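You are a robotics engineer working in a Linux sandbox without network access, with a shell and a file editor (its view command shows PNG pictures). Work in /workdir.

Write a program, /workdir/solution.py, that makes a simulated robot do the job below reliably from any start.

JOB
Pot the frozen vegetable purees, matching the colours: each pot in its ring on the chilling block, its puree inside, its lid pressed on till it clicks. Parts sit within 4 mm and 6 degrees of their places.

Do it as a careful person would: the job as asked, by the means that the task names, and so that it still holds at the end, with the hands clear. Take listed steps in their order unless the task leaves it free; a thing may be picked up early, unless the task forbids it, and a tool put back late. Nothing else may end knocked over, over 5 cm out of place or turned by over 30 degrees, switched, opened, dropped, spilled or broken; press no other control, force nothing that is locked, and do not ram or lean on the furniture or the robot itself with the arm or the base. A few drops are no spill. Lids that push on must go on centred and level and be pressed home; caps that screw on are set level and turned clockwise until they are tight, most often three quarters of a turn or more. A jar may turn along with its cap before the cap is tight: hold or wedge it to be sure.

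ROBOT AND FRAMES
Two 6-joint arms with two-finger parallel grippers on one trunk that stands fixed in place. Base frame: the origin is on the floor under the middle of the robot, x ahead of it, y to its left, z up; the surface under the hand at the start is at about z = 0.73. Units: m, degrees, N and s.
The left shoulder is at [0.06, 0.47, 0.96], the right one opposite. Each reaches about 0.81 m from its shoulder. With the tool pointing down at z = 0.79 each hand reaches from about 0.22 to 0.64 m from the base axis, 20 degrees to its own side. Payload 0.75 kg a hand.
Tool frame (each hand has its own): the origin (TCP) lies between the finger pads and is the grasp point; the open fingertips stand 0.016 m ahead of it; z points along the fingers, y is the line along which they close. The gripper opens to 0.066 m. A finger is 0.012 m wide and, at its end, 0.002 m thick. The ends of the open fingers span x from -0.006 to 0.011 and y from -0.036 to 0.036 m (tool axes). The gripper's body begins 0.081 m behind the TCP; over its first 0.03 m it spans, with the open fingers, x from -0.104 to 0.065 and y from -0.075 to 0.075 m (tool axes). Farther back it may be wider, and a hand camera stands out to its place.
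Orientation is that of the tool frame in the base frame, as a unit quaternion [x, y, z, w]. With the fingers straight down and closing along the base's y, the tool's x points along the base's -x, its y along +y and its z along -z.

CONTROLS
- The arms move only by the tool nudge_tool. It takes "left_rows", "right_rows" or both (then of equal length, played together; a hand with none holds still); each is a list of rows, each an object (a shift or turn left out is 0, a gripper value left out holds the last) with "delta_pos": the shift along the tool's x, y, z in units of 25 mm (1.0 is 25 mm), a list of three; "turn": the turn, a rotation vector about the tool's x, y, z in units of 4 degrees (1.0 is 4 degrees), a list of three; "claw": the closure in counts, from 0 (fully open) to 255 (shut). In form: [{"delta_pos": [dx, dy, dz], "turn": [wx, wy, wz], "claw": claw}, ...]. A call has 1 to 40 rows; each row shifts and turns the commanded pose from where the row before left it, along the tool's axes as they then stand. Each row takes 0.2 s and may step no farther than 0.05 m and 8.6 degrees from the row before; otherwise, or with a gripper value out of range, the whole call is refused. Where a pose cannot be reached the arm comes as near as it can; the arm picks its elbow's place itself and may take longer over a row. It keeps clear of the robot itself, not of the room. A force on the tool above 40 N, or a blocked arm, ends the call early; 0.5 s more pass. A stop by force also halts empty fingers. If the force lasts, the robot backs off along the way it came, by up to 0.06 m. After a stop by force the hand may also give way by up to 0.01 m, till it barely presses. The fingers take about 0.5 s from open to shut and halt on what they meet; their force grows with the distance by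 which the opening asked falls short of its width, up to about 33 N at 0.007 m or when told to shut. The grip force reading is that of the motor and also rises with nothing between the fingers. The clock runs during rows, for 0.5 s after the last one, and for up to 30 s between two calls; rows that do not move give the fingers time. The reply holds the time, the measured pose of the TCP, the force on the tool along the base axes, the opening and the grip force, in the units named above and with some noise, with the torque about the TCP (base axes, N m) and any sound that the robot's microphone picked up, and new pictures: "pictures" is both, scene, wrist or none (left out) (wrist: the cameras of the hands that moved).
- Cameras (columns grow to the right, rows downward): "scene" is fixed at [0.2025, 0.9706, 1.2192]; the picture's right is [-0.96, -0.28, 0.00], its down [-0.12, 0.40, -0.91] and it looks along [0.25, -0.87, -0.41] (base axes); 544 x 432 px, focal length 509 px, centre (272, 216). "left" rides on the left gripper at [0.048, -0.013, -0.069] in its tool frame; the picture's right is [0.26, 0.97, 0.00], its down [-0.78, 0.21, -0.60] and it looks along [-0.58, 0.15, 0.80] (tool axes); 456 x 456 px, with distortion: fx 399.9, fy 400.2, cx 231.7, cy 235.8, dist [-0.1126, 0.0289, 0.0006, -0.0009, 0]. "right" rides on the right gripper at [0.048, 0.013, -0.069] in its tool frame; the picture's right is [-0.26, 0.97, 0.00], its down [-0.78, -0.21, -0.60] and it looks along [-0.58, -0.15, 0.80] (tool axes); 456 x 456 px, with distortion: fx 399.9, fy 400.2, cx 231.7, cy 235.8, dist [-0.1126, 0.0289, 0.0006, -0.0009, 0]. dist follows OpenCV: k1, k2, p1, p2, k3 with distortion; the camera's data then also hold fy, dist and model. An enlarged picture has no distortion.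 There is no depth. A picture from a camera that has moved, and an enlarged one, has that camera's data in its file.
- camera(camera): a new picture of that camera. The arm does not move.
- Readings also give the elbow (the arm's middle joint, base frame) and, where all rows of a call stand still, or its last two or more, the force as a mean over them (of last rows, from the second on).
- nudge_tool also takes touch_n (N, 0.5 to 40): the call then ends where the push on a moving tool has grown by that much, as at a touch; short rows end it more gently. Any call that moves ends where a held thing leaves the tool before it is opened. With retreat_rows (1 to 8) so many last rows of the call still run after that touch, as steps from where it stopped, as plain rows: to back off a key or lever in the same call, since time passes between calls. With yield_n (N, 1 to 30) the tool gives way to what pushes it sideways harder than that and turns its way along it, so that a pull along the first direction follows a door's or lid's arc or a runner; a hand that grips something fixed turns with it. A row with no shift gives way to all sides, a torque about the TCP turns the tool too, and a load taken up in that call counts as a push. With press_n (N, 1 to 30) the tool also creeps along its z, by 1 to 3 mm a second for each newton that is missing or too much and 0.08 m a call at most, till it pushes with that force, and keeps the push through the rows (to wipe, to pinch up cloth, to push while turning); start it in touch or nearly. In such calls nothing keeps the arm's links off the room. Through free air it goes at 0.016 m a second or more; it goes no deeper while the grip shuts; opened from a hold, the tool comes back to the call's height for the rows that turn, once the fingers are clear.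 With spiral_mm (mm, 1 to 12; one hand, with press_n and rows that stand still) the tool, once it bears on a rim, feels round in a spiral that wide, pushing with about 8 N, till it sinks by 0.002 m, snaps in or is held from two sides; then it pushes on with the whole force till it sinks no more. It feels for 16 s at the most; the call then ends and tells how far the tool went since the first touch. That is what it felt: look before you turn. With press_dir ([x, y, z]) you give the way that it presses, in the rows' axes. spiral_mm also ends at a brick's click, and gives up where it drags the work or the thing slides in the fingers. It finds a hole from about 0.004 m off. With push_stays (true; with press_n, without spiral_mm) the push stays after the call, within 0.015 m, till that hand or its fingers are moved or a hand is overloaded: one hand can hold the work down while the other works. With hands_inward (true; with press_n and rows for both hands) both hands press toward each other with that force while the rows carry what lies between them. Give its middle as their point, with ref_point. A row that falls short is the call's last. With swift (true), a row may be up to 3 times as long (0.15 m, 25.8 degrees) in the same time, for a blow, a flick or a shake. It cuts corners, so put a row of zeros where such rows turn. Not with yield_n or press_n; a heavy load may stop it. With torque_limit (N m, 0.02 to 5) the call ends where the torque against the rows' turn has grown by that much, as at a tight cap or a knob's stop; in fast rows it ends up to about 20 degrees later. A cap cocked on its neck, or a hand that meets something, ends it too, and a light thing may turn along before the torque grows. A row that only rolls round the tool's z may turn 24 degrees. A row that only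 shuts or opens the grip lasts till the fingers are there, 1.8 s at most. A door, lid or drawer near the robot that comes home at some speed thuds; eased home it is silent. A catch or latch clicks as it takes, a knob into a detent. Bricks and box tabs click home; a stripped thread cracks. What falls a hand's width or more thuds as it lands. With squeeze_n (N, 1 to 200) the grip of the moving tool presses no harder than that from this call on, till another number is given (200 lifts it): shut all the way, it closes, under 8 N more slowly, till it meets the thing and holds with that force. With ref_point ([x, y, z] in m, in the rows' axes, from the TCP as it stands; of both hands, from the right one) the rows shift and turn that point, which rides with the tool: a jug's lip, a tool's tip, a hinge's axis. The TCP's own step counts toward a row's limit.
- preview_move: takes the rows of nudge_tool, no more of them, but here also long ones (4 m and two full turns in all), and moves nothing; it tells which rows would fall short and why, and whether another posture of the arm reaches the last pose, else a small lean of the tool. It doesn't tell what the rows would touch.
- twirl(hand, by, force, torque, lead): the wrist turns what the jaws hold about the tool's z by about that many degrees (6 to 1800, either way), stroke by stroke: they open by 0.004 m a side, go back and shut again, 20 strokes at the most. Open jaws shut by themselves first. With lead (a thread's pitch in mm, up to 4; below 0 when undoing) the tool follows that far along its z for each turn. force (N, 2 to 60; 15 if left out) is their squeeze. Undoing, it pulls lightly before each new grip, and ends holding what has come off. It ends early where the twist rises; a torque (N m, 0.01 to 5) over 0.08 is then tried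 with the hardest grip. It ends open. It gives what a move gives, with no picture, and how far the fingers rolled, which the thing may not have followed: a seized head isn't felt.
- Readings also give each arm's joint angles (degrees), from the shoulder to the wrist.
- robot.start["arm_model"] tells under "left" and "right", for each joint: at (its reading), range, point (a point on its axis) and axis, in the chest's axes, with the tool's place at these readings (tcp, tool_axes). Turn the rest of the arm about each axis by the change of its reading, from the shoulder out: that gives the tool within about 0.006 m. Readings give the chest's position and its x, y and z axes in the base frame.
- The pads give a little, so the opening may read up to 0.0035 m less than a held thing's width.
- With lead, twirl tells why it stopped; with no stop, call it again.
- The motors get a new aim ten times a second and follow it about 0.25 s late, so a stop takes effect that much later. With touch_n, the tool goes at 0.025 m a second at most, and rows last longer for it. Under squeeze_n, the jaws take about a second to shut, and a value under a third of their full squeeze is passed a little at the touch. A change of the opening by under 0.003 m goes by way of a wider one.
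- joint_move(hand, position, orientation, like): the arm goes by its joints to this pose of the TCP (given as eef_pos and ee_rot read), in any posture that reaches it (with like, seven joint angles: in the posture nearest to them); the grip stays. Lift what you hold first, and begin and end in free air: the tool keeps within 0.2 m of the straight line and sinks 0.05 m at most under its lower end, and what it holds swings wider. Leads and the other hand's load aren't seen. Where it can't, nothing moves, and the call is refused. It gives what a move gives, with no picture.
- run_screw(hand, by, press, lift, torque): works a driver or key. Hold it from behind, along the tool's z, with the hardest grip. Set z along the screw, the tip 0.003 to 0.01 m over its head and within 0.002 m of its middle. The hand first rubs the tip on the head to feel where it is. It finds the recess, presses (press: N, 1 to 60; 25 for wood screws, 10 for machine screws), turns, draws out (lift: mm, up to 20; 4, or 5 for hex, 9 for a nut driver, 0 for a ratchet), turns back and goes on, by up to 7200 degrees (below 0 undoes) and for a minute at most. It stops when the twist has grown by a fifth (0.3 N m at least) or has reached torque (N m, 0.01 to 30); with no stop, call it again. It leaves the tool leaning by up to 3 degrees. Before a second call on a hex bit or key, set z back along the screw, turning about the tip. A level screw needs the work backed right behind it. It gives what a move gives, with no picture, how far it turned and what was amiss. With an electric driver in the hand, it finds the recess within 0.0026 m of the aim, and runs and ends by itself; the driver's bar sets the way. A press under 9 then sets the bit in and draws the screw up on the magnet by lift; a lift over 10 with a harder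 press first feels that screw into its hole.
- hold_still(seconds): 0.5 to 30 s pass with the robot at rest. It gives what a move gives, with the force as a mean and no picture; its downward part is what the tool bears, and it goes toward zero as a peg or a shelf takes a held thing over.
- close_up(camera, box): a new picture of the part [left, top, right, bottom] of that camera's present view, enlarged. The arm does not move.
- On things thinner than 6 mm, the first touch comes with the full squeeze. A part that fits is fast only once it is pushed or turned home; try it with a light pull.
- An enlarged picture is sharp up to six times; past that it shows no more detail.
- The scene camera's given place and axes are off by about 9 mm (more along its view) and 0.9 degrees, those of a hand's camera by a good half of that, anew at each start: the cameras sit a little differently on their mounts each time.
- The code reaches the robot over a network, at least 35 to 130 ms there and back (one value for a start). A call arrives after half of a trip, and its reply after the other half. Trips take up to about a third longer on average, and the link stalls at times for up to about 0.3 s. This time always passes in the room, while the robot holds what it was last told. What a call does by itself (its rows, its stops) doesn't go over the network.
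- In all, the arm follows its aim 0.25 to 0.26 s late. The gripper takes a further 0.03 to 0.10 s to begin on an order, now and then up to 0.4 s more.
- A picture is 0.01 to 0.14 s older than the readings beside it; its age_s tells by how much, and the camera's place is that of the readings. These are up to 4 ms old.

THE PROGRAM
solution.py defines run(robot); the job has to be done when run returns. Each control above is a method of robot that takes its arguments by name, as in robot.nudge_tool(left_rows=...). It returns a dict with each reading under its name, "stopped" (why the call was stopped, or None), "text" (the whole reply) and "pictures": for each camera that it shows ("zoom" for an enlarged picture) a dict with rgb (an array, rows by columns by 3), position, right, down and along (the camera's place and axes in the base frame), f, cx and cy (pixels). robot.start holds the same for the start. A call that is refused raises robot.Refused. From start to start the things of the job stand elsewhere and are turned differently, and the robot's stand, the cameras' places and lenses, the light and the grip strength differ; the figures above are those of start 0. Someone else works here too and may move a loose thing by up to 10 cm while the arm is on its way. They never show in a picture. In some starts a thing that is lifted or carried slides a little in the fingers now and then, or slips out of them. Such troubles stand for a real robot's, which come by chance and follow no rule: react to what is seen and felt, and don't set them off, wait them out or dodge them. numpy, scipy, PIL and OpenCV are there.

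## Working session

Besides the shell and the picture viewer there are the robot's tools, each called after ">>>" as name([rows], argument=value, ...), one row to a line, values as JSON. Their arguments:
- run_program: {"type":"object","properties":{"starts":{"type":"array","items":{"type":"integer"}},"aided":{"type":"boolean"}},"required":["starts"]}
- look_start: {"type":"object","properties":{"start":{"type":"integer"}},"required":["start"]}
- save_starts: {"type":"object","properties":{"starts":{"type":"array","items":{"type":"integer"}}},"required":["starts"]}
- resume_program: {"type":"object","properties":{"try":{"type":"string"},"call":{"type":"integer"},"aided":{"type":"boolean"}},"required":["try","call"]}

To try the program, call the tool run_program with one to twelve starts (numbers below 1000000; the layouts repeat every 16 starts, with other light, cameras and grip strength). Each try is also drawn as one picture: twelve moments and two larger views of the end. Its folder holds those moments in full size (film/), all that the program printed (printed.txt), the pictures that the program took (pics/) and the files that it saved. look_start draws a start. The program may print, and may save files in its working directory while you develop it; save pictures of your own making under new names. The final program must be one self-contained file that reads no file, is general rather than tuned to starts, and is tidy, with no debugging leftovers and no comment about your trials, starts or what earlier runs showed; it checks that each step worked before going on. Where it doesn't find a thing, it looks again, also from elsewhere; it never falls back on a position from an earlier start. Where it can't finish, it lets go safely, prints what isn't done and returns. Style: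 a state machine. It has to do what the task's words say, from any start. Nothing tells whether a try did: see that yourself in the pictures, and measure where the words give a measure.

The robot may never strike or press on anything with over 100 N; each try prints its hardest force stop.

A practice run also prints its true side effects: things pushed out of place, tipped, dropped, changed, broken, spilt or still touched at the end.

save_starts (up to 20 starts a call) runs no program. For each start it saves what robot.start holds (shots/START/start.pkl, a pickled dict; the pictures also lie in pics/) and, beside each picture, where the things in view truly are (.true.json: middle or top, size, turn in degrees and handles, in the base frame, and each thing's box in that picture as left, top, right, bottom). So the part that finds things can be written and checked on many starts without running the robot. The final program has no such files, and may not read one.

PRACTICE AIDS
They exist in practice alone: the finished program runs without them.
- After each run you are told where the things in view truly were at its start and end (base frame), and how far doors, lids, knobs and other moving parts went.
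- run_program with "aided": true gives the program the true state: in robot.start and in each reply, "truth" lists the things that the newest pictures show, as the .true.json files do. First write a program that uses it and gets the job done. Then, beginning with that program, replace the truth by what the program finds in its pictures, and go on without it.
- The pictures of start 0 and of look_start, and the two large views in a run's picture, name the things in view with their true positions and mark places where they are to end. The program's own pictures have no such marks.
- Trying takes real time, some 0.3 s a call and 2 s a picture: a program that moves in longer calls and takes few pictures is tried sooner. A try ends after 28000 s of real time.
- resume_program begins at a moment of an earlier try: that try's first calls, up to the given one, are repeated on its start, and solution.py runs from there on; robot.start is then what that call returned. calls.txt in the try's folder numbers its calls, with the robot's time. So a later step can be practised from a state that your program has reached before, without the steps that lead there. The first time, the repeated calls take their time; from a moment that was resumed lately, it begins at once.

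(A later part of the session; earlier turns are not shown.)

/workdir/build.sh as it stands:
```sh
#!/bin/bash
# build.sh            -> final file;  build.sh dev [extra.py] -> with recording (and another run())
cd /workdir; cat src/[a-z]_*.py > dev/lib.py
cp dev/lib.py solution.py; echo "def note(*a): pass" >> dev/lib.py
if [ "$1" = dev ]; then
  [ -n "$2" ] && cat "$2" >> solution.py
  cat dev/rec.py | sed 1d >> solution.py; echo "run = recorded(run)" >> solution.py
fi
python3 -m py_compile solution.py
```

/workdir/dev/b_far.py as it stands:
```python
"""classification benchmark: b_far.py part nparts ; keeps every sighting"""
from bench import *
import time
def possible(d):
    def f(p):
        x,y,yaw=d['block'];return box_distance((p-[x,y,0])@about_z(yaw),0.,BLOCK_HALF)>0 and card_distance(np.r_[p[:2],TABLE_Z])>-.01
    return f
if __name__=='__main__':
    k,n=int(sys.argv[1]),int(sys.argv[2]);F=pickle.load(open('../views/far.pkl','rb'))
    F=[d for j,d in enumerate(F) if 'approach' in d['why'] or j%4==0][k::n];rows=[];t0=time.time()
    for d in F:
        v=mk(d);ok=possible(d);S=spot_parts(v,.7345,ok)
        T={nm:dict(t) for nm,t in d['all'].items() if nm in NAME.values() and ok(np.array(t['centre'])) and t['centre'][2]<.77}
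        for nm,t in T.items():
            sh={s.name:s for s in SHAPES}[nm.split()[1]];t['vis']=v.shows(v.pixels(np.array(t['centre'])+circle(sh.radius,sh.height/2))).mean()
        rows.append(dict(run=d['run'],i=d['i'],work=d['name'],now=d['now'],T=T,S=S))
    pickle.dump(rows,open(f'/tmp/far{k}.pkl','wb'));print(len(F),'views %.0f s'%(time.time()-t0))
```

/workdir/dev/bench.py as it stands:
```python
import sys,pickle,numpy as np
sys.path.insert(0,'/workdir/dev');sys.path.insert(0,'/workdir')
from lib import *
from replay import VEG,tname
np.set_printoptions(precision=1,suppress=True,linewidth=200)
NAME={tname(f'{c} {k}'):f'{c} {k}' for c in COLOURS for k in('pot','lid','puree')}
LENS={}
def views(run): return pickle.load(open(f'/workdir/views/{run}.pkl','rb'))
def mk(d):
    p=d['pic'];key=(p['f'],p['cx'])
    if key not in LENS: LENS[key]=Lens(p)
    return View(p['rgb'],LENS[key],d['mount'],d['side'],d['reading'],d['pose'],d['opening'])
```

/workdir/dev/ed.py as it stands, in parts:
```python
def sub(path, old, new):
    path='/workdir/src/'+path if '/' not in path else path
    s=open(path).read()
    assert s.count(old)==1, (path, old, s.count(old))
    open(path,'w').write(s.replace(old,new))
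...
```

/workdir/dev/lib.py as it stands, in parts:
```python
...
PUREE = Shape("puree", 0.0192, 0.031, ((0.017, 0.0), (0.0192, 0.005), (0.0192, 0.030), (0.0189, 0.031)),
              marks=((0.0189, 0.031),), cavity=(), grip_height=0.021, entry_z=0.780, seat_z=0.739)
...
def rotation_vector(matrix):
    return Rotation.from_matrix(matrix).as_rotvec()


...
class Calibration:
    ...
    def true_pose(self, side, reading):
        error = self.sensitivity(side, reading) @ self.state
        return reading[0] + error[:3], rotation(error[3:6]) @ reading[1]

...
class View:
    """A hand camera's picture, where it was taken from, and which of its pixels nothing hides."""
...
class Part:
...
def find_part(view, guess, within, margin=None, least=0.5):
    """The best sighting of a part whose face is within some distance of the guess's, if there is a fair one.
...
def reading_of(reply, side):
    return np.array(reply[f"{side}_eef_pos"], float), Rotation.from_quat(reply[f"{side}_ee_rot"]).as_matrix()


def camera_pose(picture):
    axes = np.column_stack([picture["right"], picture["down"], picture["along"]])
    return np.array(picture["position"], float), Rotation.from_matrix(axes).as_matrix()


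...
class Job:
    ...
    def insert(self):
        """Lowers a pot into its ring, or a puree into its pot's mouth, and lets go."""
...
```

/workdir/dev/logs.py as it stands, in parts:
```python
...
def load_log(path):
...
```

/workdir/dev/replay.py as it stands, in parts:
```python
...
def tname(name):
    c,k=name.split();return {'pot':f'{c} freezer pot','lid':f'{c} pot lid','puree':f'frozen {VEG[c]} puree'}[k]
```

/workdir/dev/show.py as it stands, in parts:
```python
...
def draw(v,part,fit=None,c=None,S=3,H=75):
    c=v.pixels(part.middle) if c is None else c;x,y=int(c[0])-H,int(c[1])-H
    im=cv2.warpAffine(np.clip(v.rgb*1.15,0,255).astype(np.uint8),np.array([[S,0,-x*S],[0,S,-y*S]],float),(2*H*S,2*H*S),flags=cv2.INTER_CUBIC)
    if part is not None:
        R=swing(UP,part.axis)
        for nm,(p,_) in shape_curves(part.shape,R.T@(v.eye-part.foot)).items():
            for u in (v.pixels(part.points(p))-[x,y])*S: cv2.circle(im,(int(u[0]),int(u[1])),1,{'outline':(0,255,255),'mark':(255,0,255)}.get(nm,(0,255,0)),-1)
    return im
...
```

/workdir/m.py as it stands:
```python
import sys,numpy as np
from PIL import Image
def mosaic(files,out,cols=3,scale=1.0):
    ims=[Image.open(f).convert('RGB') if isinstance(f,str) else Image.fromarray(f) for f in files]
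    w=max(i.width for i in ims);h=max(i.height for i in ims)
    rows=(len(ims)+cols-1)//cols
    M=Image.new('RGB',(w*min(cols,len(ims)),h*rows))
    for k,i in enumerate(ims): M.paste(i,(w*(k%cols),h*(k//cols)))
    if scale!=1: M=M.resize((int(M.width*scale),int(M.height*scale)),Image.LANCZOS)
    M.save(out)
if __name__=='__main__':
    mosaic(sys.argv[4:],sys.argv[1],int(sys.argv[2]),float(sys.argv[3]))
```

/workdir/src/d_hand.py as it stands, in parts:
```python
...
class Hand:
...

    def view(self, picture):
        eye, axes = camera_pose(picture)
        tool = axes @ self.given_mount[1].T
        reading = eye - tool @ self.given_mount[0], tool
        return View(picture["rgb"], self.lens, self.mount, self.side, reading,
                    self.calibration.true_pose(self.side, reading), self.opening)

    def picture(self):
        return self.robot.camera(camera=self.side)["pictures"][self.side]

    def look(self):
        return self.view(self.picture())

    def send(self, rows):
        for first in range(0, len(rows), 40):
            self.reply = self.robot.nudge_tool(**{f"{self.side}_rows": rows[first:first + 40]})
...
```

```bash
cd /workdir; cat src/g_job.py
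```

```text
# ---------------------------------------------------------------- the job

class State(Enum):
    SURVEY = auto()
    CHOOSE = auto()
    SEARCH = auto()
    APPROACH = auto()
    GRASP = auto()
    CARRY = auto()
    AIM = auto()
    INSERT = auto()
    PRESS = auto()
    SET_ASIDE = auto()
    VERIFY = auto()
    RECOVER = auto()
    FIND_BLOCK = auto()
    INSPECT = auto()
    DONE = auto()


class OutOfSight(Trouble):
    """No hand can take its camera to a place."""


# Places of the hand for looking over the table: distance from the shoulder and outward bearing in degrees.
SURVEY_STATIONS = ((0.34, 12), (0.58, 7), (0.62, -3), (0.62, -18), (0.62, -38), (0.62, -62), (0.34, -20))
SEARCH_PLACES = [np.array([x, y, BOARD_Z]) for x in (0.27, 0.43, 0.59, 0.74) for y in np.arange(-0.54, 0.55, 0.18)
                 if card_distance(np.array([x, y, TABLE_Z])) > 0]
CARRY_Z = 0.812    # of a carried part's underside
PUREE_DROP_Z = 0.767  # of a puree's underside when it is let go, with the fingertips well over the pot's rim
LOOK_Z = 0.96      # of the camera for a close look
MOST_SETBACKS = 12  # for any one part
SNAGS_PER_HOLD = 2  # after more, the part is set aside and grasped anew


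class Job:
    """The state machine. Each state's method does one step, checks it, and returns the next state."""

    def __init__(self, robot):
        self.robot = robot
        self.calibration = Calibration()
        self.bench = Bench(self.calibration)
        self.hands = [Hand(robot, side, self.calibration) for side in SHOULDERS]
        self.hand = None    # the one at work; the other is parked
        self.shape, self.colour = None, None  # of the part in work
        self.move = None
        self.origin = None  # the part in work as it stood
        self.held = None    # the same in tool axes, while the hand holds it
        self.snags = 0      # setbacks since it was taken
        self.block_misses = 0
        self.setbacks = Counter()
        self.blocked = {}    # name: how many parts were seated when no hand could take it
        self.shunned = defaultdict(list)  # name: poses of the hand at which something went wrong

    @property
    def name(self):
        return name_of(self.shape, self.colour) if self.shape else "survey"

    def run(self):
        state = State.SURVEY
        while state is not State.DONE and sum(self.setbacks.values()) < 8 * MOST_SETBACKS:
            try:
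                state = getattr(self, state.name.lower())()
            except (Trouble, self.robot.Refused) as trouble:
                print(f"{self.name}, {state.name.lower()}: {trouble}")
                self.setbacks[self.name] += 1
                state = State.RECOVER
        self.finish()

    # ---- helpers

    @property
    def seat(self):
        """The part in work as deep in its seat as the hand takes it."""
        return self.bench.goal(self.shape, self.colour, PUREE_DROP_Z if self.shape is PUREE else self.shape.seat_z)

    def planner(self):
        return Planner(self.bench, (self.name, name_of(POT, self.colour)), self.shunned[self.name])

    @staticmethod
    def station(hand, distance, azimuth, z=1.06):
        angle = azimuth * DEG * hand.outward
        position = SHOULDERS[hand.side] * [1, 1, 0] + [distance * np.cos(angle), distance * np.sin(angle), z]
        return position, leaning(angle + 20 * DEG * hand.outward, 34 * DEG)

    def use(self, hand):
        """Parks the other hand, if that one was at work."""
        if self.hand not in (None, hand):
            self.hand.travel(self.station(self.hand, *SURVEY_STATIONS[0]))
        self.hand = hand

    def observe(self, target, eye_z=LOOK_Z, hands=None, near=None, unlike=()):
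        """Takes the handiest camera over a place and returns its view."""
        planner = Planner(self.bench, shunned=[*self.shunned[self.name], *unlike])
        options = [(*planner.viewpoint(hand, target, eye_z, near), hand) for hand in hands or self.hands]
        cost, pose, hand = min(options, key=lambda option: option[0] + 3 * (option[2] is not self.hand))
        if cost == np.inf:
            raise OutOfSight("no hand can look there")
        self.use(hand)
        hand.travel(pose, None if self.held else FULL_OPENING)
        return hand.look()

    def check_block(self, view, hidden=()):
        self.block_misses = 0 if self.bench.track_block(view, hidden) else self.block_misses + 1
        if self.block_misses:
            raise Trouble("the block is not where it was")

    def check_hold(self):
        """Measures how the part sits in the fingers; returns the view."""
        if not self.hand.grips(self.shape):
            raise Trouble("the part has left the fingers")
        view = self.hand.look()
        margin = None if self.shape is PUREE else 8  # a held puree does not show how it leans
        sighting = find_part(view, self.held.moved(view.pose), 0.015, margin, least=0.45)
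        if sighting is None:
            raise Trouble("the part does not show between the fingers")
        hold = sighting.part.relative_to(view.pose)
        note("  hold", (hold.middle - self.held.middle) * 1000, angle_between(hold.axis, self.held.axis) / DEG, sighting.quality)
        self.held = hold
        return view

    def take_aim(self):
        """Measures the hold and, over the block, the block's place, in one picture."""
        view = self.check_hold()
        if self.move.to_seat:
            self.check_block(view, [self.held.moved(view.pose)])

    def pose_over_goal(self, foot_z):
        """The hand's pose that has the held part level over its goal, with its underside at this height."""
        if self.move.to_seat:
            return hand_pose(self.held, self.bench.goal(self.shape, self.colour, foot_z), self.move.heading)
        return raised(hand_pose(self.held, self.move.goal, self.move.heading), foot_z - self.move.goal.foot[2])

    def lower_to(self, foot_z):
        """Lowers the held part over its goal; returns how far above that height it stays."""
        short = self.hand.lower(self.pose_over_goal(foot_z), self.held.foot)
        note("lower", self.hand.miss(self.pose_over_goal(foot_z), self.held.foot) * 1000, self.hand.reply[f"{self.hand.side}_force"])
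        return short

    def let_go(self):
        """Lowers what the hand holds until it rests on something, and opens the fingers."""
        hand = self.hand
        lowest = raised(hand.pose, TABLE_Z - self.held.moved(hand.pose).foot[2])
        for gap in np.r_[hand.miss(lowest)[2] - 0.01:0:-0.01, 0]:
            if hand.lower(raised(lowest, gap)) > 0.005:
                break
        self.release()

    def release(self):
        self.bench.last_seen[self.name], self.held = self.held.moved(self.hand.pose).middle, None
        self.hand.set_fingers(FULL_OPENING)
        self.hand.glide(raised(self.hand.pose, 0.06))

    # ---- states

    def survey(self):
        """Looks over the table with each hand, finding its camera's mount, the block and the parts."""
        again = self.setbacks["survey"]
        self.calibration.forget()
        for hand in self.hands:
            hand.jump(self.station(hand, *SURVEY_STATIONS[0]))
        self.hand, shots = None, []
        for hand in self.hands:
            self.use(hand)
            pictures = []
            for distance, azimuth in SURVEY_STATIONS:
                hand.travel(self.station(hand, distance - 0.02 * again, azimuth - 5 * again), FULL_OPENING)
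                pictures.append(hand.picture())
            hand.mount, support = locate_camera([hand.view(picture) for picture in pictures], hand.given_mount)
            if support < 0.7:
                raise Trouble("the fingers do not show clearly")
            if not any([self.bench.find_block(hand.view(picture), not self.calibration.block.any()) for picture in pictures]):
                raise Trouble("the block does not show")
            for eye_z, turn in ((1.04, 15), (0.97, 70), (0.92, 25)):
                middle = on_block(self.calibration.block, np.zeros(3))
                near = inverse(hand.side, (middle, leaning(bearing(hand.side, middle) + turn * DEG * hand.outward, 0.7)))
                hand.travel(Planner(self.bench).viewpoint(hand, middle, eye_z, near)[1])
                pictures.append(hand.picture())
                if not self.bench.find_block(hand.view(pictures[-1]), anew=False):
                    self.check_block(hand.view(pictures[-1]))
            shots += [(hand, picture) for picture in pictures]
        views = [hand.view(picture) for hand, picture in shots]
        self.bench.read_rings(views)
        self.bench.update(views)
        note("survey", self.calibration.block, len(self.bench.loose))
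        return State.CHOOSE

    def choose(self):
        """Picks the next part in the card's order: the pots, then the purees, then the lids."""
        for (stage, self.shape), self.colour in product(enumerate(SHAPES), COLOURS):
            ready = stage == 0 or name_of(SHAPES[stage - 1], self.colour) in self.bench.seated
            waits = self.blocked.get(self.name) == len(self.bench.seated) or self.setbacks[self.name] >= MOST_SETBACKS
            if ready and not waits and self.name not in self.bench.seated:
                return State.APPROACH if self.name in self.bench.loose else State.SEARCH
        return State.INSPECT

    def search(self):
        """Looks for a missing part, first from two sides where it was last seen, then all over the table."""
        last = self.bench.last_seen.get(self.name)
        height = 1.05 - 0.03 * (self.setbacks[self.name] % 3)
        looks = [] if last is None else [(np.r_[last[:2], BOARD_Z], eye_z) for eye_z in (height, LOOK_Z)]
        places = list(SEARCH_PLACES)
        while places:
            anchor = self.hand.pose[0] if not looks else looks[-1][0] if last is None else (looks[-1][0] + 2 * last) / 3
            looks.append((places.pop(int(np.argmin([flat_distance(place, anchor) for place in places]))), height))
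        taken = []
        for place, eye_z in looks:
            with suppress(OutOfSight):
                if self.name in self.bench.update([self.observe(place, eye_z, unlike=taken[-1:])]):
                    return State.CHOOSE
                taken.append(self.hand.pose)
        self.setbacks[self.name] += MOST_SETBACKS // 2
        raise Trouble("it is nowhere to be seen")

    def approach(self):
        """Looks closely at the part and its neighbours, and plans its move by what shows."""
        part = self.bench.loose[self.name]
        idea = self.planner().sketch(self.hands, part, self.seat)
        if idea.cost < np.inf:
            view = self.observe(part.face, hands=[idea.hand], near=idea.hand.joints_for(hand_pose(idea.hold, part, idea.heading)))
        else:
            view = self.observe(part.face)
        if self.name not in self.bench.update([view]) and not self.bench.refind(view, part, 0.015):
            del self.bench.loose[self.name]
            raise Trouble("it is not where it was")
        self.origin, planner = self.bench.loose[self.name], self.planner()
        self.move = planner.plan(self.hand, self.hands, self.origin, self.seat)
        if self.move.cost < np.inf:
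            note("plan", self.name, self.origin.middle, (self.origin.middle - part.middle) * 1000, "tilt", self.origin.tilt / DEG, self.hand.side, self.move.cost,
                 "lean", angle_between(self.move.hold.axis, -UP) / DEG, self.move.heading / DEG, self.move.to_seat or self.move.goal.middle)
            return State.GRASP
        if planner.sketch([hand for hand in self.hands if hand is not self.hand], self.origin, self.seat).cost < np.inf:
            raise Trouble("this hand cannot take it")
        self.blocked[self.name] = len(self.bench.seated)
        note("!!! blocked", self.name, self.origin.middle, self.origin.axis)
        return State.CHOOSE

    def grasp(self):
        """Finds the part once more from just above, takes it and lifts it."""
        hand, move, shape = self.hand, self.move, self.shape
        hand.travel(raised(hand_pose(move.hold, self.origin, move.heading), 0.06, self.origin.axis))
        sighting = find_part(hand.look(), self.origin, 0.012)
        if sighting is None:
            raise Trouble("it does not show under the hand")
        note("  hover", (sighting.part.middle - self.origin.middle) * 1000, sighting.quality)
        self.origin = sighting.part
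        pose = hand_pose(move.hold, self.origin, move.heading)
        hand.line_up(raised(pose, shape.height - shape.grip_height + 0.008, self.origin.axis), 0.002)
        if hand.lower(pose) > 0.004:
            raise Trouble("the fingers met something on the way down")
        note("  down", hand.miss(pose) * 1000, hand.joints / DEG)
        hold = self.origin.relative_to(hand.pose)
        hand.set_fingers(0.0)
        if not hand.grips(shape):
            raise Trouble("the fingers did not close on it")
        self.held, self.snags = replace(hold, middle=hold.middle * [1, 0, 1], axis=unit(hold.axis * [1, 0, 1])), 0
        del self.bench.loose[self.name]
        hand.glide(raised(pose, max(CARRY_Z - self.origin.foot[2], 0.03)))
        self.check_hold()
        return State.CARRY

    def carry(self):
        if self.move.to_seat:
            self.move.goal = self.seat
        cost, self.move.heading = self.planner().best_heading(self.hand, self.held, self.move.goal)
        if cost == np.inf:
            self.snags = max(self.snags, SNAGS_PER_HOLD)
            raise Trouble("it cannot be set down as it is held")
        self.hand.travel(self.pose_over_goal(CARRY_Z))
        return State.AIM

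    def aim(self):
        """Lines the part up just over its goal, by fresh pictures."""
        to_seat = self.move.to_seat
        entry_z = self.shape.entry_z if to_seat else self.move.goal.foot[2]
        self.calibration.loosen_block()
        self.take_aim()
        self.hand.glide(self.pose_over_goal(entry_z + 0.012))
        self.take_aim()
        self.hand.line_up(self.pose_over_goal(entry_z + 0.004), 0.0012 if to_seat else 0.003, self.held.foot)
        note("lined", self.hand.miss(self.pose_over_goal(entry_z + 0.004), self.held.foot) * 1000, self.hand.joints / DEG)
        return State.SET_ASIDE if not to_seat else State.PRESS if self.shape is LID else State.INSERT

    def insert(self):
        """Lowers a pot into its ring, or a puree into its pot's mouth, and lets go."""
        shape, hand = self.shape, self.hand
        release_z = shape.seat_z
        if shape is PUREE:
            grip_height = (FINGER_CORNER - self.held.foot) @ self.held.axis
            release_z = PUREE_DROP_Z + np.clip(shape.grip_height - grip_height, -0.002, 0.006)
        stuck = self.lower_to(shape.entry_z - 0.007) > 0.0045 or self.lower_to(release_z) > 0.0045
        if stuck and shape is POT:
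            hand.push_in(8)
            stuck = hand.miss(self.pose_over_goal(release_z), self.held.foot)[2] > 0.0045
        if stuck:
            raise Trouble("it does not go down all the way")
        self.release()
        return State.VERIFY

    def press(self):
        """Presses the lid on until it clicks, draws its pot to the middle of the ring, and lets go."""
        hand = self.hand
        for force in (16, 26):
            clicked = hand.push_in(force)
            miss = hand.miss(self.pose_over_goal(LID.seat_z), self.held.foot)
            note("pushed", clicked, miss * 1000, hand.reply[f"{hand.side}_force"])
            if clicked or np.linalg.norm(miss) > 0.005:
                break
        self.bench.centre_pot(self.colour)
        if not clicked:
            raise Trouble("it did not click")
        self.bench.seat(self.seat)
        with suppress(Trouble):
            self.take_aim()
            for _ in range(4):
                miss = hand.miss(self.pose_over_goal(LID.seat_z), self.held.foot) * [1, 1, 0]
                note("  centre", miss * 1000)
                if np.linalg.norm(miss) < 0.0008:
                    break
                hand.inch(miss)
        self.release()
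        return State.CHOOSE

    def set_aside(self):
        if self.lower_to(self.move.goal.foot[2]) > 0.015:
            raise Trouble("it does not go down all the way")
        self.bench.note(self.move.goal)
        self.release()
        return State.CHOOSE

    def look_at_seat(self, shape):
        seat = self.bench.goal(shape, self.colour, shape.seat_z)
        view = self.observe(seat.top)
        self.check_block(view, [seat])
        return view

    def verify(self):
        """Checks by a slanting look, or by two, that the part sits where it belongs."""
        for _ in range(2):
            view = self.look_at_seat(self.shape)
            part = self.bench.confirm(view, self.shape, self.colour)
            if part is not None:
                self.bench.seat(part)
                return State.CHOOSE
            self.shunned[self.name].append(self.hand.pose)
        self.bench.refind(view, self.bench.goal(self.shape, self.colour, self.shape.entry_z - 0.005), 0.03)
        raise Trouble("it does not sit in its place")

    def recover(self):
        """Gets the hand out of the work and decides how to go on."""
        if self.shape is None:
            return State.SURVEY if self.setbacks["survey"] < 5 else State.DONE
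        hand, self.snags = self.hand, self.snags + 1
        self.shunned[self.name].append(hand.pose)
        if self.held is not None and not hand.grips(self.shape):
            self.held, self.bench.last_seen[self.name] = None, hand.pose[0]
        if self.held is not None and self.snags > 2 * SNAGS_PER_HOLD + 1:
            self.let_go()
        hand.glide(raised(hand.pose, max(0.86 - hand.pose[0][2], 0.01)), opening=None if self.held else FULL_OPENING)
        hand.jump(raised(hand.pose, 0.01))
        if self.block_misses > 1:
            return State.FIND_BLOCK
        if self.held is None:
            return State.CHOOSE
        if self.snags > SNAGS_PER_HOLD:
            spot = self.planner().spot_for(hand, self.held, self.hands, self.seat)
            self.move = replace(self.move, goal=spot or self.origin, to_seat=False)
        return State.CARRY

    def find_block(self):
        """Looks for the block from high above, first where it stood and then around that place."""
        middle = on_block(self.calibration.block, np.zeros(3))
        for place in middle + np.vstack([np.zeros(3), circle(0.07, count=5)]):
            with suppress(OutOfSight):
                if self.bench.find_block(self.observe(place, 1.08, [self.hand]), anew=True, least=0.4):
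                    self.block_misses = 0
                    return State.CARRY if self.held else State.CHOOSE
        raise Trouble("the block does not show")

    def inspect(self):
        """Looks once more at each lid, and strikes off any that three looks do not show in its place."""
        self.shape, view = LID, None
        for self.colour in COLOURS:
            looks = 0
            while self.name in self.bench.seated and not (view and self.bench.confirm(view, LID, self.colour)):
                if looks == 3:
                    del self.bench.seated[self.name]
                    self.setbacks[self.name] = MOST_SETBACKS
                    break
                view, looks = self.look_at_seat(LID), looks + 1
                self.shunned[self.name].append(self.hand.pose)
        return State.DONE

    def finish(self):
        """Lets go of anything held, parks the hand and tells what is not done."""
        with suppress(Trouble, self.robot.Refused):
            if self.held:
                self.let_go()
        with suppress(Trouble, self.robot.Refused):
            self.use(None)
        undone = [name_of(shape, colour) for shape, colour in product(SHAPES, COLOURS)
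                  if name_of(shape, colour) not in self.bench.seated]
        print("Not done: " + ", ".join(undone) if undone else "All six pots are filled and their lids have clicked.")


def run(robot):
    Job(robot).run()
```

```bash
cd /workdir; cat dev/rec.py; cat dev/ed.py; cat dev/d_aim.py; cat dev/aimset.py; cat dev/replay.py; ls dev runs views snaps | head -150; df -h /workdir | tail -1
```

```text
"""development only: records every call of a try"""
import pickle, traceback, time, glob, os
class Rec:
    def __init__(s,robot):
        s._r=robot;s.start=robot.start;s.Refused=robot.Refused;s.n=-1;s.file=open('log.pkl','wb');s.add('start',{},robot.start)
    def add(s,*e): s.n+=1;pickle.dump(e,s.file);s.file.flush()
    def __getattr__(s,name):
        f=getattr(s._r,name)
        def g(**k):
            try: r=f(**k)
            except s.Refused as e: s.add(name,k,str(e));raise
            s.add(name,k,r);return r
        return g
def plain(job):
    P=lambda p:(p.shape.name,p.middle,p.axis,p.colour);b=job.bench
    return dict(cal=(job.calibration.state,job.calibration.spread),rings=b.rings,last_seen=dict(b.last_seen),
        seated={k:P(p) for k,p in b.seated.items()},loose={k:P(p) for k,p in b.loose.items()},hand=job.hand and job.hand.side,
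        hands={h.side:(h.mount,h.command,h.band_shift.copy(),{k:v for k,v in h.reply.items() if k not in('pictures','truth')}) for h in job.hands})
def restore(robot):
    """the Job as it was at the moment from which this try is resumed"""
    for f in sorted(glob.glob('/workdir/snaps/*.pkl'),reverse=True):
        run=os.path.basename(f)[:-4]
        for n,(t,pos,d) in pickle.load(open(f,'rb')).items():
            if abs(t-robot.start['time'])<2.5 and np.allclose(pos,np.r_[robot.start['left_eef_pos'],robot.start['right_eef_pos']],atol=0.0015): break
        else: continue
        break
    else: raise SystemExit('no snapshot at %r'%({k:robot.start.get(k) for k in ('time','left_eef_pos','right_eef_pos')},))
    note('resumed',run,n);now=robot.start;robot.start=d['start'];job=Job(robot);robot.start=now
    S={s.name:s for s in SHAPES};P=lambda p:Part(S[p[0]],*p[1:]);b=job.bench
    job.calibration.state,job.calibration.spread=d['cal'];b.rings,b.last_seen=d['rings'],d['last_seen']
    b.seated={k:P(p) for k,p in d['seated'].items()};b.loose={k:P(p) for k,p in d['loose'].items()}
    for h in job.hands:
        h.mount,h.command,h.band_shift,h.reply=d['hands'][h.side]
        if h.side==d['hand']: job.hand=h
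    job.survey=lambda:State.CHOOSE
    return job
def keep(job,store,n,start):
    reply=max((h.reply for h in job.hands),key=lambda r:r['time'])
    store[n]=(reply['time'],np.r_[reply['left_eef_pos'],reply['right_eef_pos']],dict(plain(job),start=start))
def recorded(fn):
    def run(robot):
        import builtins
        r=Rec(robot);REC[:]=[r];t=time.time();pr=builtins.print
        builtins.print=lambda *a,**k:note("!!!",*a)
        store={};choose=Job.choose;name=os.path.basename(os.getcwd());start=[robot.start]
        def kept(job):
            keep(job,store,r.n,start[0]);pickle.dump(store,open('/workdir/snaps/%s.pkl'%name,'wb'));return choose(job)
        if robot.start['time']<1: Job.choose=kept
        try: fn(r) if robot.start['time']<1 else restore(r).run()
        except Exception: note('!!! crash',traceback.format_exc());raise
        finally:
            builtins.print=pr
            print(([l for l in open('notes.txt') if '!!!' in l] or [''])[-1].strip(),'| real %.0f s, cpu %.0f s, calls %d'%(time.time()-t,time.process_time(),r.n))
    return run
def note(*a):
    f=lambda x:(np.array2string(x,precision=3 if np.abs(x).max(initial=0)<1 else 1,suppress_small=True,max_line_width=200).replace('\n','') if isinstance(x,np.ndarray) else '%.2f'%x if isinstance(x,float) else str(x))
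    open('notes.txt','a').write('[%d] '%REC[0].n+' '.join(map(f,a))+'\n')
REC=[]
def sub(path, old, new):
    path='/workdir/src/'+path if '/' not in path else path
    s=open(path).read()
    assert s.count(old)==1, (path, old, s.count(old))
    open(path,'w').write(s.replace(old,new))
def between(path, a, b, new):
    path='/workdir/src/'+path if '/' not in path else path
    s=open(path).read()
    i=s.index(a); j=s.index(b,i) if b else len(s)
    open(path,'w').write(s[:i]+new+s[j:])
A,B,C,D,E,F,G='a_base.py b_view.py c_scene.py d_hand.py e_bench.py f_plan.py g_job.py'.split()
"""views at each aim with the state; -> /tmp/aim_RUN.pkl"""
from replay import *
for run in sys.argv[1:]:
    log=load_log(f'/workdir/runs/{run}/log.pkl');m=load(f'/workdir/runs/{run}/solution.py');m.print=m.note=lambda *a,**k:None
    r=Replay(log);job=m.Job(r);rows=[];track=m.Bench.track_block;P=lambda p:(p.shape.name,p.middle.copy(),p.axis.copy(),p.colour)
    def tb(b,view,hidden=(),start=None):
        h=[h for h in job.hands if h.side==view.side][0];c=job.calibration
        d=dict(i=r.i,name=job.name,side=view.side,mount=view.mount,reading=view.reading,pose=view.pose,opening=view.opening,pic=log[r.i][2]['pictures'][view.side],why=sys._getframe(2).f_code.co_name,
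               cal=(c.state.copy(),c.spread.copy()),rings=dict(b.rings),seated={k:P(p) for k,p in b.seated.items()},loose={k:P(p) for k,p in b.loose.items()},hidden=[P(p) for p in hidden],
               held=job.held and P(job.held),truth=r.truth())
        if job.shape: rows.append(d)
        return track(b,view,hidden,start)
    m.Bench.track_block=tb
    try: job.run()
    except End as e: print(e)
    pickle.dump(rows,open(f'/workdir/views/aim_{run}.pkl','wb'));print(run,len(rows),r.i,len(log))
from bench import *
from m import mosaic
SH={s.name:s for s in SHAPES};PP=lambda p:Part(SH[p[0]],*p[1:])
def aims(run): return pickle.load(open(f'/workdir/views/aim_{run}.pkl','rb'))
def bench_of(d):
    c=Calibration();c.state,c.spread=d['cal'];b=Bench(c);b.rings=d['rings'];b.seated={k:PP(p) for k,p in d['seated'].items()};b.loose={k:PP(p) for k,p in d['loose'].items()};return b
def overlay(v,b,parts,S=2):
    im=cv2.resize(np.clip(v.rgb*1.2,0,255).astype(np.uint8),None,fx=S,fy=S,interpolation=cv2.INTER_CUBIC)
    def dots(P,c):
        for u in v.pixels(P)*S+(S-1)/2: cv2.circle(im,(int(round(u[0])),int(round(u[1]))),1,c,-1)
    for c in RING_CENTRES:
        for r in(RING_INNER,RING_OUTER): dots(on_block(b.calibration.block,c+circle(r,0,60)),(0,255,255))
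    for part in parts:
        for nm,(p,_) in shape_curves(part.shape,swing(UP,part.axis).T@(v.eye-part.foot)).items(): dots(part.points(p),(255,0,255))
    return im
if __name__=='__main__':
    D={d['i']:d for d in aims(sys.argv[1])};ims=[]
    for i in sys.argv[2:]:
        d=D[int(i)];v=mk(d);b=bench_of(d);H=[PP(p) for p in d['hidden']];b.track_block(v,H);ims.append(overlay(v,b,[PP(d['held']).moved(v.pose)] if d['held'] else H))
    mosaic(ims,'../v/a.png',2,.9)
"""replays a try's replies into the Job of the current (or a given) source"""
import pickle,sys,importlib.util,builtins,numpy as np
sys.path.insert(0,'/workdir/dev');sys.path.insert(0,'/workdir')
np.set_printoptions(precision=2,suppress=True,linewidth=200)
from logs import load_log
class End(BaseException): pass
class Replay:
    class Refused(Exception): pass
    def __init__(s,log,stop=None): s.log=log;s.start=log[0][2];s.i=0;s.stop=stop
    def __getattr__(s,name):
        def g(**k):
            if s.i+1>=len(s.log) or s.i==s.stop: raise End('end at %d'%s.i)
            m,kk,r=s.log[s.i+1]
            if m!=name: raise End('call %d is %s, not %s'%(s.i+1,m,name))
            s.i+=1
            if isinstance(r,str): raise s.Refused(r)
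            return r
        return g
    def truth(s,back=0): return {t['name']:t for t in s.log[s.i-back][2].get('truth',[])}
def load(path):
    spec=importlib.util.spec_from_file_location('sol',path);m=importlib.util.module_from_spec(spec);sys.modules['sol']=m;spec.loader.exec_module(m);return m
def replay(run,hook=None,src=None,stop=None):
    log=load_log(f'/workdir/runs/{run}/log.pkl');m=load(src or f'/workdir/runs/{run}/solution.py')
    r=Replay(log,stop);job=m.Job(r);m.note=(lambda *a:hook(m,job,r,*a)) if hook else (lambda *a:None)
    try: job.run()
    except End as e: print(e)
    return m,job,r
VEG={'red':'tomato','green':'pea','orange':'carrot','purple':'beetroot','white':'potato','yellow':'pumpkin'}
def tname(name):
    c,k=name.split();return {'pot':f'{c} freezer pot','lid':f'{c} pot lid','puree':f'frozen {VEG[c]} puree'}[k]
dev:
__pycache__
aimset.py
b_far.py
b_held.py
bench.py
blk.py
cal1.pkl
cal2.pkl
cal3.pkl
cal4.pkl
cal5.pkl
cal6.pkl
cal7.pkl
cal8.pkl
check.py
cover.py
d_aim.py
dump.py
dyn.py
dyn2.py
dyn3.py
ed.py
emod.py
exp.py
fing.py
fric.py
hand.py
kin.py
lib.py
logs.py
mkset.py
mounts.pkl
off.py
pnp.py
poses0.pkl
r_aim.py
r_aim2.py
r_aim3.py
r_far.py
r_lid.py
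r_seat.py
r_spiral.py
r_u.py
rec.py
replay.py
rows.pkl
show.py
snap.py
sol011.py
stiff.py
t_aim.py
t_bad.py
t_blk.py
t_cam.py
t_card.py
t_far.py
t_feat.py
t_floor.py
t_hand.py
t_hand2.py
t_lid.py
t_map.py
t_off.py
t_parts.py
t_plan.py
t_plan2.py
t_polar.py
t_press.py
t_rep.py
t_ring.py
t_roll.py
t_rule.py
t_shape.py
t_surv.py
t_wall.py
x0.pkl
x_dyn.py
x_grasp.py
x_jit.py
x_lid.py
x_prev.py
x_roll.py
x_survey.py

runs:
002_start1
003_start0
004_start0
005_start2
005_start4
005_start8
006_start0
007_start0
008_start1
008_start2
008_start3
008_start4
008_start5
008_start6
008_start7
008_start8
009_start8
010_start8
011_start4
012_start4
013_start4
013_start8
014_start0
014_start4
014_start7
014_start8
015_start8
016_start0
016_start1
016_start10
016_start11
016_start12
016_start13
016_start14
016_start2
016_start3
016_start5
016_start6
016_start9

snaps:
014_start7.pkl
014_start8.pkl
016_start0.pkl
016_start1.pkl
016_start10.pkl
016_start11.pkl
016_start12.pkl
016_start13.pkl
016_start14.pkl
016_start2.pkl
016_start3.pkl
016_start5.pkl
016_start6.pkl
016_start9.pkl

views:
aim_016_start0.pkl
aim_016_start10.pkl
aim_016_start11.pkl
aim_016_start13.pkl
aim_016_start5.pkl
aim_016_start9.pkl
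far.pkl
/dev/vda        252G  5.8G   76G   8% /
```

```bash
cd /workdir/dev; cat r_aim3.py; cat bench.py; cat logs.py; cat > t_rd.py <<'E'
from replay import *
import lib as m
for run in sys.argv[1:]:
    log=load_log(f'/workdir/runs/{run}/log.pkl');st=log[0][2];G={}
    for side in ('left','right'):
        (p,t),(e,a)=m.reading_of(st,side),m.camera_pose(st['pictures'][side]);G[side]=t.T@(e-p),t.T@a
    last=st;D={'left':[],'right':[]}
    for name,k,r in log[1:]:
        if isinstance(r,str): continue
        if name=='camera':
            side=k['camera'];e,a=m.camera_pose(r['pictures'][side]);p,t=m.reading_of(last,side)
            D[side].append(np.r_[(t.T@(e-p)-G[side][0])*1000,m.rotation_vector((t.T@a)@G[side][1].T)/m.DEG])
        else: last=r
    for s in D: print(run,s,G[s][0]*1000,len(D[s]),np.mean(D[s],0),np.std(D[s],0))
E
python3 t_rd.py 016_start0 016_start5 016_start9
```

```text
exec(open('r_aim2.py').read().split("out={}")[0])
np.set_printoptions(precision=1,suppress=True,linewidth=200,formatter={'float':lambda x:'%4.1f'%x})
for f in sorted(glob.glob('/tmp/aim_016*.pkl')):
    rows=pickle.load(open(f,'rb'));S={}
    for n,d in enumerate(rows):
        T=d['truth'];t=T.get(tname(d['name']));b=T.get('chilling block');p=T.get(tname(d['name'].split()[0]+' pot'));kind=d['name'].split()[1]
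        if not t or not b or (kind!='pot' and not p) or d['kind']!='lined' or kind=='lid': continue
        E=[]
        for d in rows[n-1:n+1]:
            T=d['truth'];t=T[tname(d['name'])];b=T['chilling block'];p=T.get(tname(d['name'].split()[0]+' pot'))
            rings=RING_CENTRES@about_z(b['yaw']*DEG).T+b['centre'];ring=rings[np.linalg.norm((rings-d['ring'])[:,:2],axis=1).argmin()]
            goal=ring if kind=='pot' else np.array(p['centre']);E.append((t['centre']-d['part']-goal+d['goal'])*1000)
        e=np.mean(E,0);S.setdefault(kind,[]).append('%s%s %s h%4.0f'%(d['name'][0],d['side'][0],e[:2],d['heading']/DEG))
    print(f[-8:-4],'yaw err %.1f'%((d['block'][2]/DEG-b['yaw']+90)%180-90))
    for k,v in S.items(): print('  ',k[:3],' '.join(v))
import sys,pickle,numpy as np
sys.path.insert(0,'/workdir/dev');sys.path.insert(0,'/workdir')
from lib import *
from replay import VEG,tname
np.set_printoptions(precision=1,suppress=True,linewidth=200)
NAME={tname(f'{c} {k}'):f'{c} {k}' for c in COLOURS for k in('pot','lid','puree')}
LENS={}
def views(run): return pickle.load(open(f'/workdir/views/{run}.pkl','rb'))
def mk(d):
    p=d['pic'];key=(p['f'],p['cx'])
    if key not in LENS: LENS[key]=Lens(p)
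    return View(p['rgb'],LENS[key],d['mount'],d['side'],d['reading'],d['pose'],d['opening'])
import pickle
def load_log(path):
    out=[]
    with open(path,'rb') as f:
        while True:
            try: e=pickle.load(f)
            except (EOFError,pickle.UnpicklingError): return out
            if isinstance(e,list): return e
            out.append(e)
016_start0 left [ 46.61 -12.27 -70.21] 68 [ 1.75 -1.16  0.61 -0.23 -0.05  0.05] [0.39 0.38 0.29 0.06 0.05 0.06]
016_start0 right [ 47.47  12.57 -69.16] 96 [ 0.21  0.17 -0.15 -0.1  -0.   -0.06] [0.2  0.16 0.18 0.07 0.07 0.06]
016_start5 left [ 47.   -13.38 -69.83] 77 [ 1.67  0.72  0.47 -0.08 -0.05  0.07] [0.28 0.49 0.25 0.06 0.05 0.04]
016_start5 right [ 47.75  12.62 -69.22] 80 [-0.12  0.01 -0.16  0.05 -0.08  0.03] [0.19 0.2  0.17 0.05 0.05 0.05]
016_start9 left [ 47.19 -13.03 -69.88] 72 [1.4  0.31 0.57 0.01 0.16 0.05] [0.41 0.43 0.28 0.06 0.06 0.04]
016_start9 right [ 48.02  12.68 -69.24] 89 [-0.38  0.02 -0.13 -0.07  0.15 -0.1 ] [0.18 0.17 0.17 0.05 0.06 0.05]
```

```bash
cd /workdir/dev; cat > t_rd.py <<'E'
from replay import *
import lib as m
for run in sys.argv[1:]:
    log=load_log(f'/workdir/runs/{run}/log.pkl');st=log[0][2]
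    last=st;D={'left':[],'right':[]}
    for name,k,r in log[1:]:
        if isinstance(r,str): continue
        if name=='camera':
            side=k['camera'];e,a=m.camera_pose(r['pictures'][side]);p,t=m.reading_of(last,side)
            D[side].append((t,e-p,a))
        else: last=r
    for s in D:
        A=np.vstack([np.hstack([t,np.eye(3)]) for t,d,a in D[s]]);b=np.concatenate([d for t,d,a in D[s]])
        x=np.linalg.lstsq(A,b,rcond=None)[0];x0=np.linalg.lstsq(A[:,:3],b,rcond=None)[0]
        (p,t),(e,a)=m.reading_of(st,s),m.camera_pose(st['pictures'][s])
        print(run,s,x*1000,(A@x-b).reshape(-1,3).std(0)*1000,'| tool only',x0*1000,(A[:,:3]@x0-b).reshape(-1,3).std(0)*1000,'start resid',(e-p-t@x[:3]-x[3:])*1000)
E
python3 t_rd.py 016_start0 016_start5 016_start9 016_start10
```

```text
016_start0 left [ 47.89 -12.71 -69.56   0.97   0.06   0.31] [0.19 0.18 0.15] | tool only [ 48.36 -13.43 -69.6 ] [0.27 0.44 0.16] start resid [0.33 0.36 0.34]
016_start0 right [ 47.82  12.66 -69.48   0.09  -0.11  -0.22] [0.15 0.19 0.16] | tool only [ 47.68  12.74 -69.32] [0.16 0.19 0.16] start resid [ 0.26  0.02 -0.1 ]
016_start5 left [ 47.81 -12.66 -69.48   0.51  -0.8    0.38] [0.16 0.16 0.2 ] | tool only [ 48.67 -12.66 -69.36] [0.37 0.33 0.22] start resid [ 0.3   0.07 -0.05]
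016_start5 right [ 47.91  12.68 -69.53  -0.15  -0.16  -0.28] [0.16 0.18 0.17] | tool only [ 47.63  12.63 -69.38] [0.18 0.19 0.17] start resid [ 0.31  0.1  -0.03]
016_start9 left [ 47.83 -12.68 -69.45   0.61  -0.66   0.35] [0.17 0.17 0.16] | tool only [ 48.59 -12.72 -69.31] [0.37 0.35 0.18] start resid [0.04 0.3  0.08]
016_start9 right [ 47.83  12.67 -69.4   -0.05  -0.18  -0.13] [0.14 0.17 0.16] | tool only [ 47.64  12.7  -69.38] [0.16 0.18 0.16] start resid [-0.14  0.19 -0.02]
016_start10 left [ 47.78 -12.63 -69.32  -0.55   1.03   0.67] [0.16 0.2  0.17] | tool only [ 47.31 -12.59 -70.44] [0.38 0.4  0.21] start resid [ 0.21 -0.2   0.22]
016_start10 right [ 47.87  12.62 -69.46   0.13   0.16  -0.29] [0.16 0.17 0.18] | tool only [ 47.85  12.63 -69.14] [0.19 0.18 0.18] start resid [ 0.33  0.19 -0.17]
```

```bash
cd /workdir/dev; cat > /tmp/e1.py <<'E'
import sys; sys.path.insert(0,'/workdir/dev')
from ed import *
sub(D,'''    def view(self, picture):
        eye, axes = camera_pose(picture)
        tool = axes @ self.given_mount[1].T
        reading = eye - tool @ self.given_mount[0], tool
        return View(picture["rgb"], self.lens, self.mount, self.side, reading,
                    self.calibration.true_pose(self.side, reading), self.opening)

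    def picture(self):
        return self.robot.camera(camera=self.side)["pictures"][self.side]
''','''    def picture(self):
        """A new picture, with the hand's reading and opening."""
        return self.robot.camera(camera=self.side)["pictures"][self.side]["rgb"], self.reading, self.opening

    def view(self, picture):
        rgb, reading, opening = picture
        return View(rgb, self.lens, self.mount, self.side, reading, self.calibration.true_pose(self.side, reading), opening)
''')
E
python3 /tmp/e1.py; cd ..; ./build.sh dev; cd dev; cat r_seat.py; cat dump.py; cat show.py; python3 - <<'E'
from replay import *
log=load_log('/workdir/runs/016_start5/log.pkl')
for t in log[0][2]['truth'][:30]: print(t)
E
```

```text
from aimset import *
import glob
np.set_printoptions(precision=2,suppress=True,linewidth=200)
E={}
for f in sorted(glob.glob('/workdir/views/aim_016*')):
  for d in pickle.load(open(f,'rb')):
    if not d['why'].startswith('look_at') or d['name'].endswith('lid'): continue
    v=mk(d);b=bench_of(d);c,k=d['name'].split();T=d['truth'];t=T.get(tname(c+' pot'));tb=T['chilling block']
    if not t or not b.track_block(v,[PP(p) for p in d['hidden']]): continue
    g=b.goal(POT,c,POT.seat_z);s=find_part(v,g if k=='pot' else replace(g,shape=FILLED_POT),.006,None,.4)
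    if not s: print('none',f[-8:],d['i']);continue
    blk=b.calibration.block;off=np.r_[np.array(tb['centre'][:2])-blk[:2],0];true=np.array(t['centre'])-off
    ray=s.part.top-v.eye;R=about_z(np.arctan2(ray[1],ray[0]));lev=s.part.middle+ray*(.780-s.part.top[2])/ray[2]
    row=np.r_[(s.part.middle-true)@R*1000,((lev-true)@R)[:2]*1000,np.arctan2(np.hypot(*ray[:2]),-ray[2])/DEG]
    E.setdefault(k,[]).append(row)
    tp=T.get(tname(c+' puree'))
    if k=='puree' and tp:
        p=b.confirm(v,PUREE,c)
        if p: E.setdefault('u',[]).append(((p.middle-b.seated[c+' pot'].moved(b.block_pose).middle-np.array(tp['centre'])+t['centre'])@R*1000)[:2])
for k,A in E.items(): A=np.array(A);print(k,len(A),A.mean(0),A.std(0))
"""dump.py RUN : calibrated views with truth -> /workdir/views/RUN.pkl"""
from replay import *
import os
run=sys.argv[1]
log=load_log(f'/workdir/runs/{run}/log.pkl');m=load(f'/workdir/runs/{run}/solution.py');m.print=m.note=lambda *a,**k:None
r=Replay(log);job=m.Job(r);meta={};pend=[]
picture=m.Hand.picture
def pic(h):
    flush();p=picture(h);pend.append((r.i,h,p,h.opening,job.name,job.held and (job.held.middle,job.held.axis),sys._getframe(2).f_code.co_name+'/'+sys._getframe(3).f_code.co_name));return p
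def flush(force=False):
    if job.shape is None and not force: return
    for i,h,p,op,name,held,why in pend:
        eye,axes=m.camera_pose(p);tool=axes@h.given_mount[1].T;reading=eye-tool@h.given_mount[0],tool
        meta[i]=dict(side=h.side,mount=h.mount,reading=reading,pose=job.calibration.true_pose(h.side,reading),opening=op,name=name,held=held,why=why,
                     block=job.calibration.block.copy(),rings=dict(job.bench.rings),truth=log[i][2].get('truth',[]),pic=p)
    pend.clear()
m.Hand.picture=pic
try: job.run()
except End as e: print(e)
flush(True);os.makedirs('/workdir/views',exist_ok=True)
pickle.dump(meta,open(f'/workdir/views/{run}.pkl','wb'));print(run,len(meta))
"""show.py set run:i:name ... -> v/a.png with the fits of every shape near that thing"""
from bench import *
from b_far import possible
from m import mosaic
def draw(v,part,fit=None,c=None,S=3,H=75):
    c=v.pixels(part.middle) if c is None else c;x,y=int(c[0])-H,int(c[1])-H
    im=cv2.warpAffine(np.clip(v.rgb*1.15,0,255).astype(np.uint8),np.array([[S,0,-x*S],[0,S,-y*S]],float),(2*H*S,2*H*S),flags=cv2.INTER_CUBIC)
    if part is not None:
        R=swing(UP,part.axis)
        for nm,(p,_) in shape_curves(part.shape,R.T@(v.eye-part.foot)).items():
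            for u in (v.pixels(part.points(p))-[x,y])*S: cv2.circle(im,(int(u[0]),int(u[1])),1,{'outline':(0,255,255),'mark':(255,0,255)}.get(nm,(0,255,0)),-1)
    return im
def label(im,s):
    cv2.putText(im,s,(4,16),0,.5,(0,0,0),3);cv2.putText(im,s,(4,16),0,.5,(255,255,255),1);return im
if __name__=='__main__':
    F={(d['run'][-1],d['i']):d for d in pickle.load(open(f'../views/{sys.argv[1]}.pkl','rb'))};ims=[]
    for a in sys.argv[2:]:
        r,i,nm=a.split(':');d=F[r,int(i)];v=mk(d);t=d['all'][nm.replace('_',' ')];c=np.array(t['centre'])
        S=[s for s in spot_parts(v,.7345,lambda p:flat_distance(p,c)<.03)]
        for s in sorted(S,key=lambda s:-s.merit)[:2]: ims.append(label(draw(v,s.part,c=v.pixels(c)),'%s t%d: %s m%.2f t%.0f'%(a,t['tilt'],s.part.shape.name,s.merit,s.part.tilt/DEG)))
    mosaic(ims,'../v/a.png',4,.85)
{'name': 'chilling block', 'centre': [0.553, 0.009, 0.74], 'size': [0.25, 0.17, 0.02], 'yaw': -97.0, 'tilt': 0, 'foot_top_z': [0.73, 0.75]}
{'name': 'orange freezer pot', 'centre': [0.587, 0.296, 0.761], 'size': [0.051, 0.051, 0.044], 'yaw': 10.0, 'tilt': 0, 'foot_top_z': [0.739, 0.783]}
{'name': 'frozen carrot puree', 'centre': [0.4, 0.099, 0.745], 'size': [0.039, 0.039, 0.031], 'yaw': -123.0, 'tilt': 0, 'foot_top_z': [0.73, 0.761]}
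{'name': 'green freezer pot', 'centre': [0.759, 0.282, 0.752], 'size': [0.051, 0.051, 0.044], 'yaw': -37.0, 'tilt': 0, 'foot_top_z': [0.73, 0.774]}
{'name': 'frozen pea puree', 'centre': [0.375, -0.203, 0.75], 'size': [0.039, 0.039, 0.031], 'yaw': 2.0, 'tilt': 20, 'foot_top_z': [0.729, 0.772]}
{'name': 'red freezer pot', 'centre': [0.425, 0.492, 0.752], 'size': [0.051, 0.051, 0.044], 'yaw': -103.0, 'tilt': 0, 'foot_top_z': [0.73, 0.774]}
{'name': 'frozen tomato puree', 'centre': [0.618, 0.504, 0.745], 'size': [0.039, 0.039, 0.031], 'yaw': 22.0, 'tilt': 0, 'foot_top_z': [0.73, 0.761]}
{'name': 'yellow freezer pot', 'centre': [0.479, 0.215, 0.761], 'size': [0.051, 0.051, 0.044], 'yaw': 49.0, 'tilt': 0, 'foot_top_z': [0.739, 0.783]}
{'name': 'frozen pumpkin puree', 'centre': [0.299, 0.361, 0.745], 'size': [0.039, 0.039, 0.031], 'yaw': -3.0, 'tilt': 0, 'foot_top_z': [0.73, 0.761]}
{'name': 'white freezer pot', 'centre': [0.73, 0.382, 0.752], 'size': [0.051, 0.051, 0.044], 'yaw': -46.0, 'tilt': 0, 'foot_top_z': [0.73, 0.774]}
{'name': 'frozen potato puree', 'centre': [0.557, -0.169, 0.754], 'size': [0.039, 0.039, 0.031], 'yaw': -132.0, 'tilt': 0, 'foot_top_z': [0.739, 0.77]}
{'name': 'purple freezer pot', 'centre': [0.288, 0.172, 0.752], 'size': [0.051, 0.051, 0.044], 'yaw': 18.0, 'tilt': 0, 'foot_top_z': [0.73, 0.774]}
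{'name': 'frozen beetroot puree', 'centre': [0.33, -0.007, 0.745], 'size': [0.039, 0.039, 0.031], 'yaw': -109.0, 'tilt': 0, 'foot_top_z': [0.73, 0.761]}
{'name': 'orange pot lid', 'centre': [0.544, -0.392, 0.747], 'size': [0.058, 0.057, 0.016], 'yaw': -126.0, 'tilt': 0, 'foot_top_z': [0.739, 0.754]}
{'name': 'green pot lid', 'centre': [0.543, -0.5, 0.738], 'size': [0.058, 0.057, 0.016], 'yaw': -58.0, 'tilt': 0, 'foot_top_z': [0.73, 0.745]}
{'name': 'red pot lid', 'centre': [0.376, -0.112, 0.738], 'size': [0.058, 0.057, 0.016], 'yaw': -104.0, 'tilt': 0, 'foot_top_z': [0.73, 0.745]}
```

```bash
cd /workdir/dev; (python3 dump.py 016_start5 & python3 dump.py 016_start9; wait); cat > t_pu.py <<'E'
from show import *
from aimset import PP
ims=[]
for run in ('016_start5','016_start9'):
    V=views(run);n=0
    for i,d in V.items():
        if not d['name'].endswith('puree'): continue
        if d['why'].startswith('grasp') and n<4:
            t={t['name']:t for t in d['truth']}.get(tname(d['name']))
            if not t or t['tilt']>2: continue
            v=mk(d);s=find_part(v,Part(PUREE,np.array(t['centre'])),.01);n+=1
            print(run,i,(s.part.middle-t['centre'])*1000,s.fit.support)
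            ims.append(draw(v,s.part,S=3,H=85))
mosaic(ims,'../v/a.png',4,.9)
E
python3 t_pu.py
```

```text
016_start5 157
016_start9 161
016_start5 235 [ 9.1 -1.4 -3.3] {'outline': np.float64(0.7333333333333333)}
016_start5 256 [ 6.  -1.3 -5.1] {'outline': np.float64(0.8166666666666667)}
016_start5 311 [ 6.8 -1.2 -1.6] {'outline': np.float64(0.7166666666666667)}
016_start5 338 [ 6.4 -1.3 -3.5] {'outline': np.float64(0.6166666666666667)}
016_start9 241 [ 0.8  0.4 -4.6] {'outline': np.float64(0.7833333333333333)}
016_start9 263 [ 2.7  0.3 -4.3] {'outline': np.float64(0.8166666666666667)}
016_start9 291 [ 3.1  1.  -3.5] {'outline': np.float64(0.8125), 'mark': np.float64(0.7222222222222222)}
016_start9 319 [4.  0.  1.5] {'outline': np.float64(0.9166666666666666)}
```

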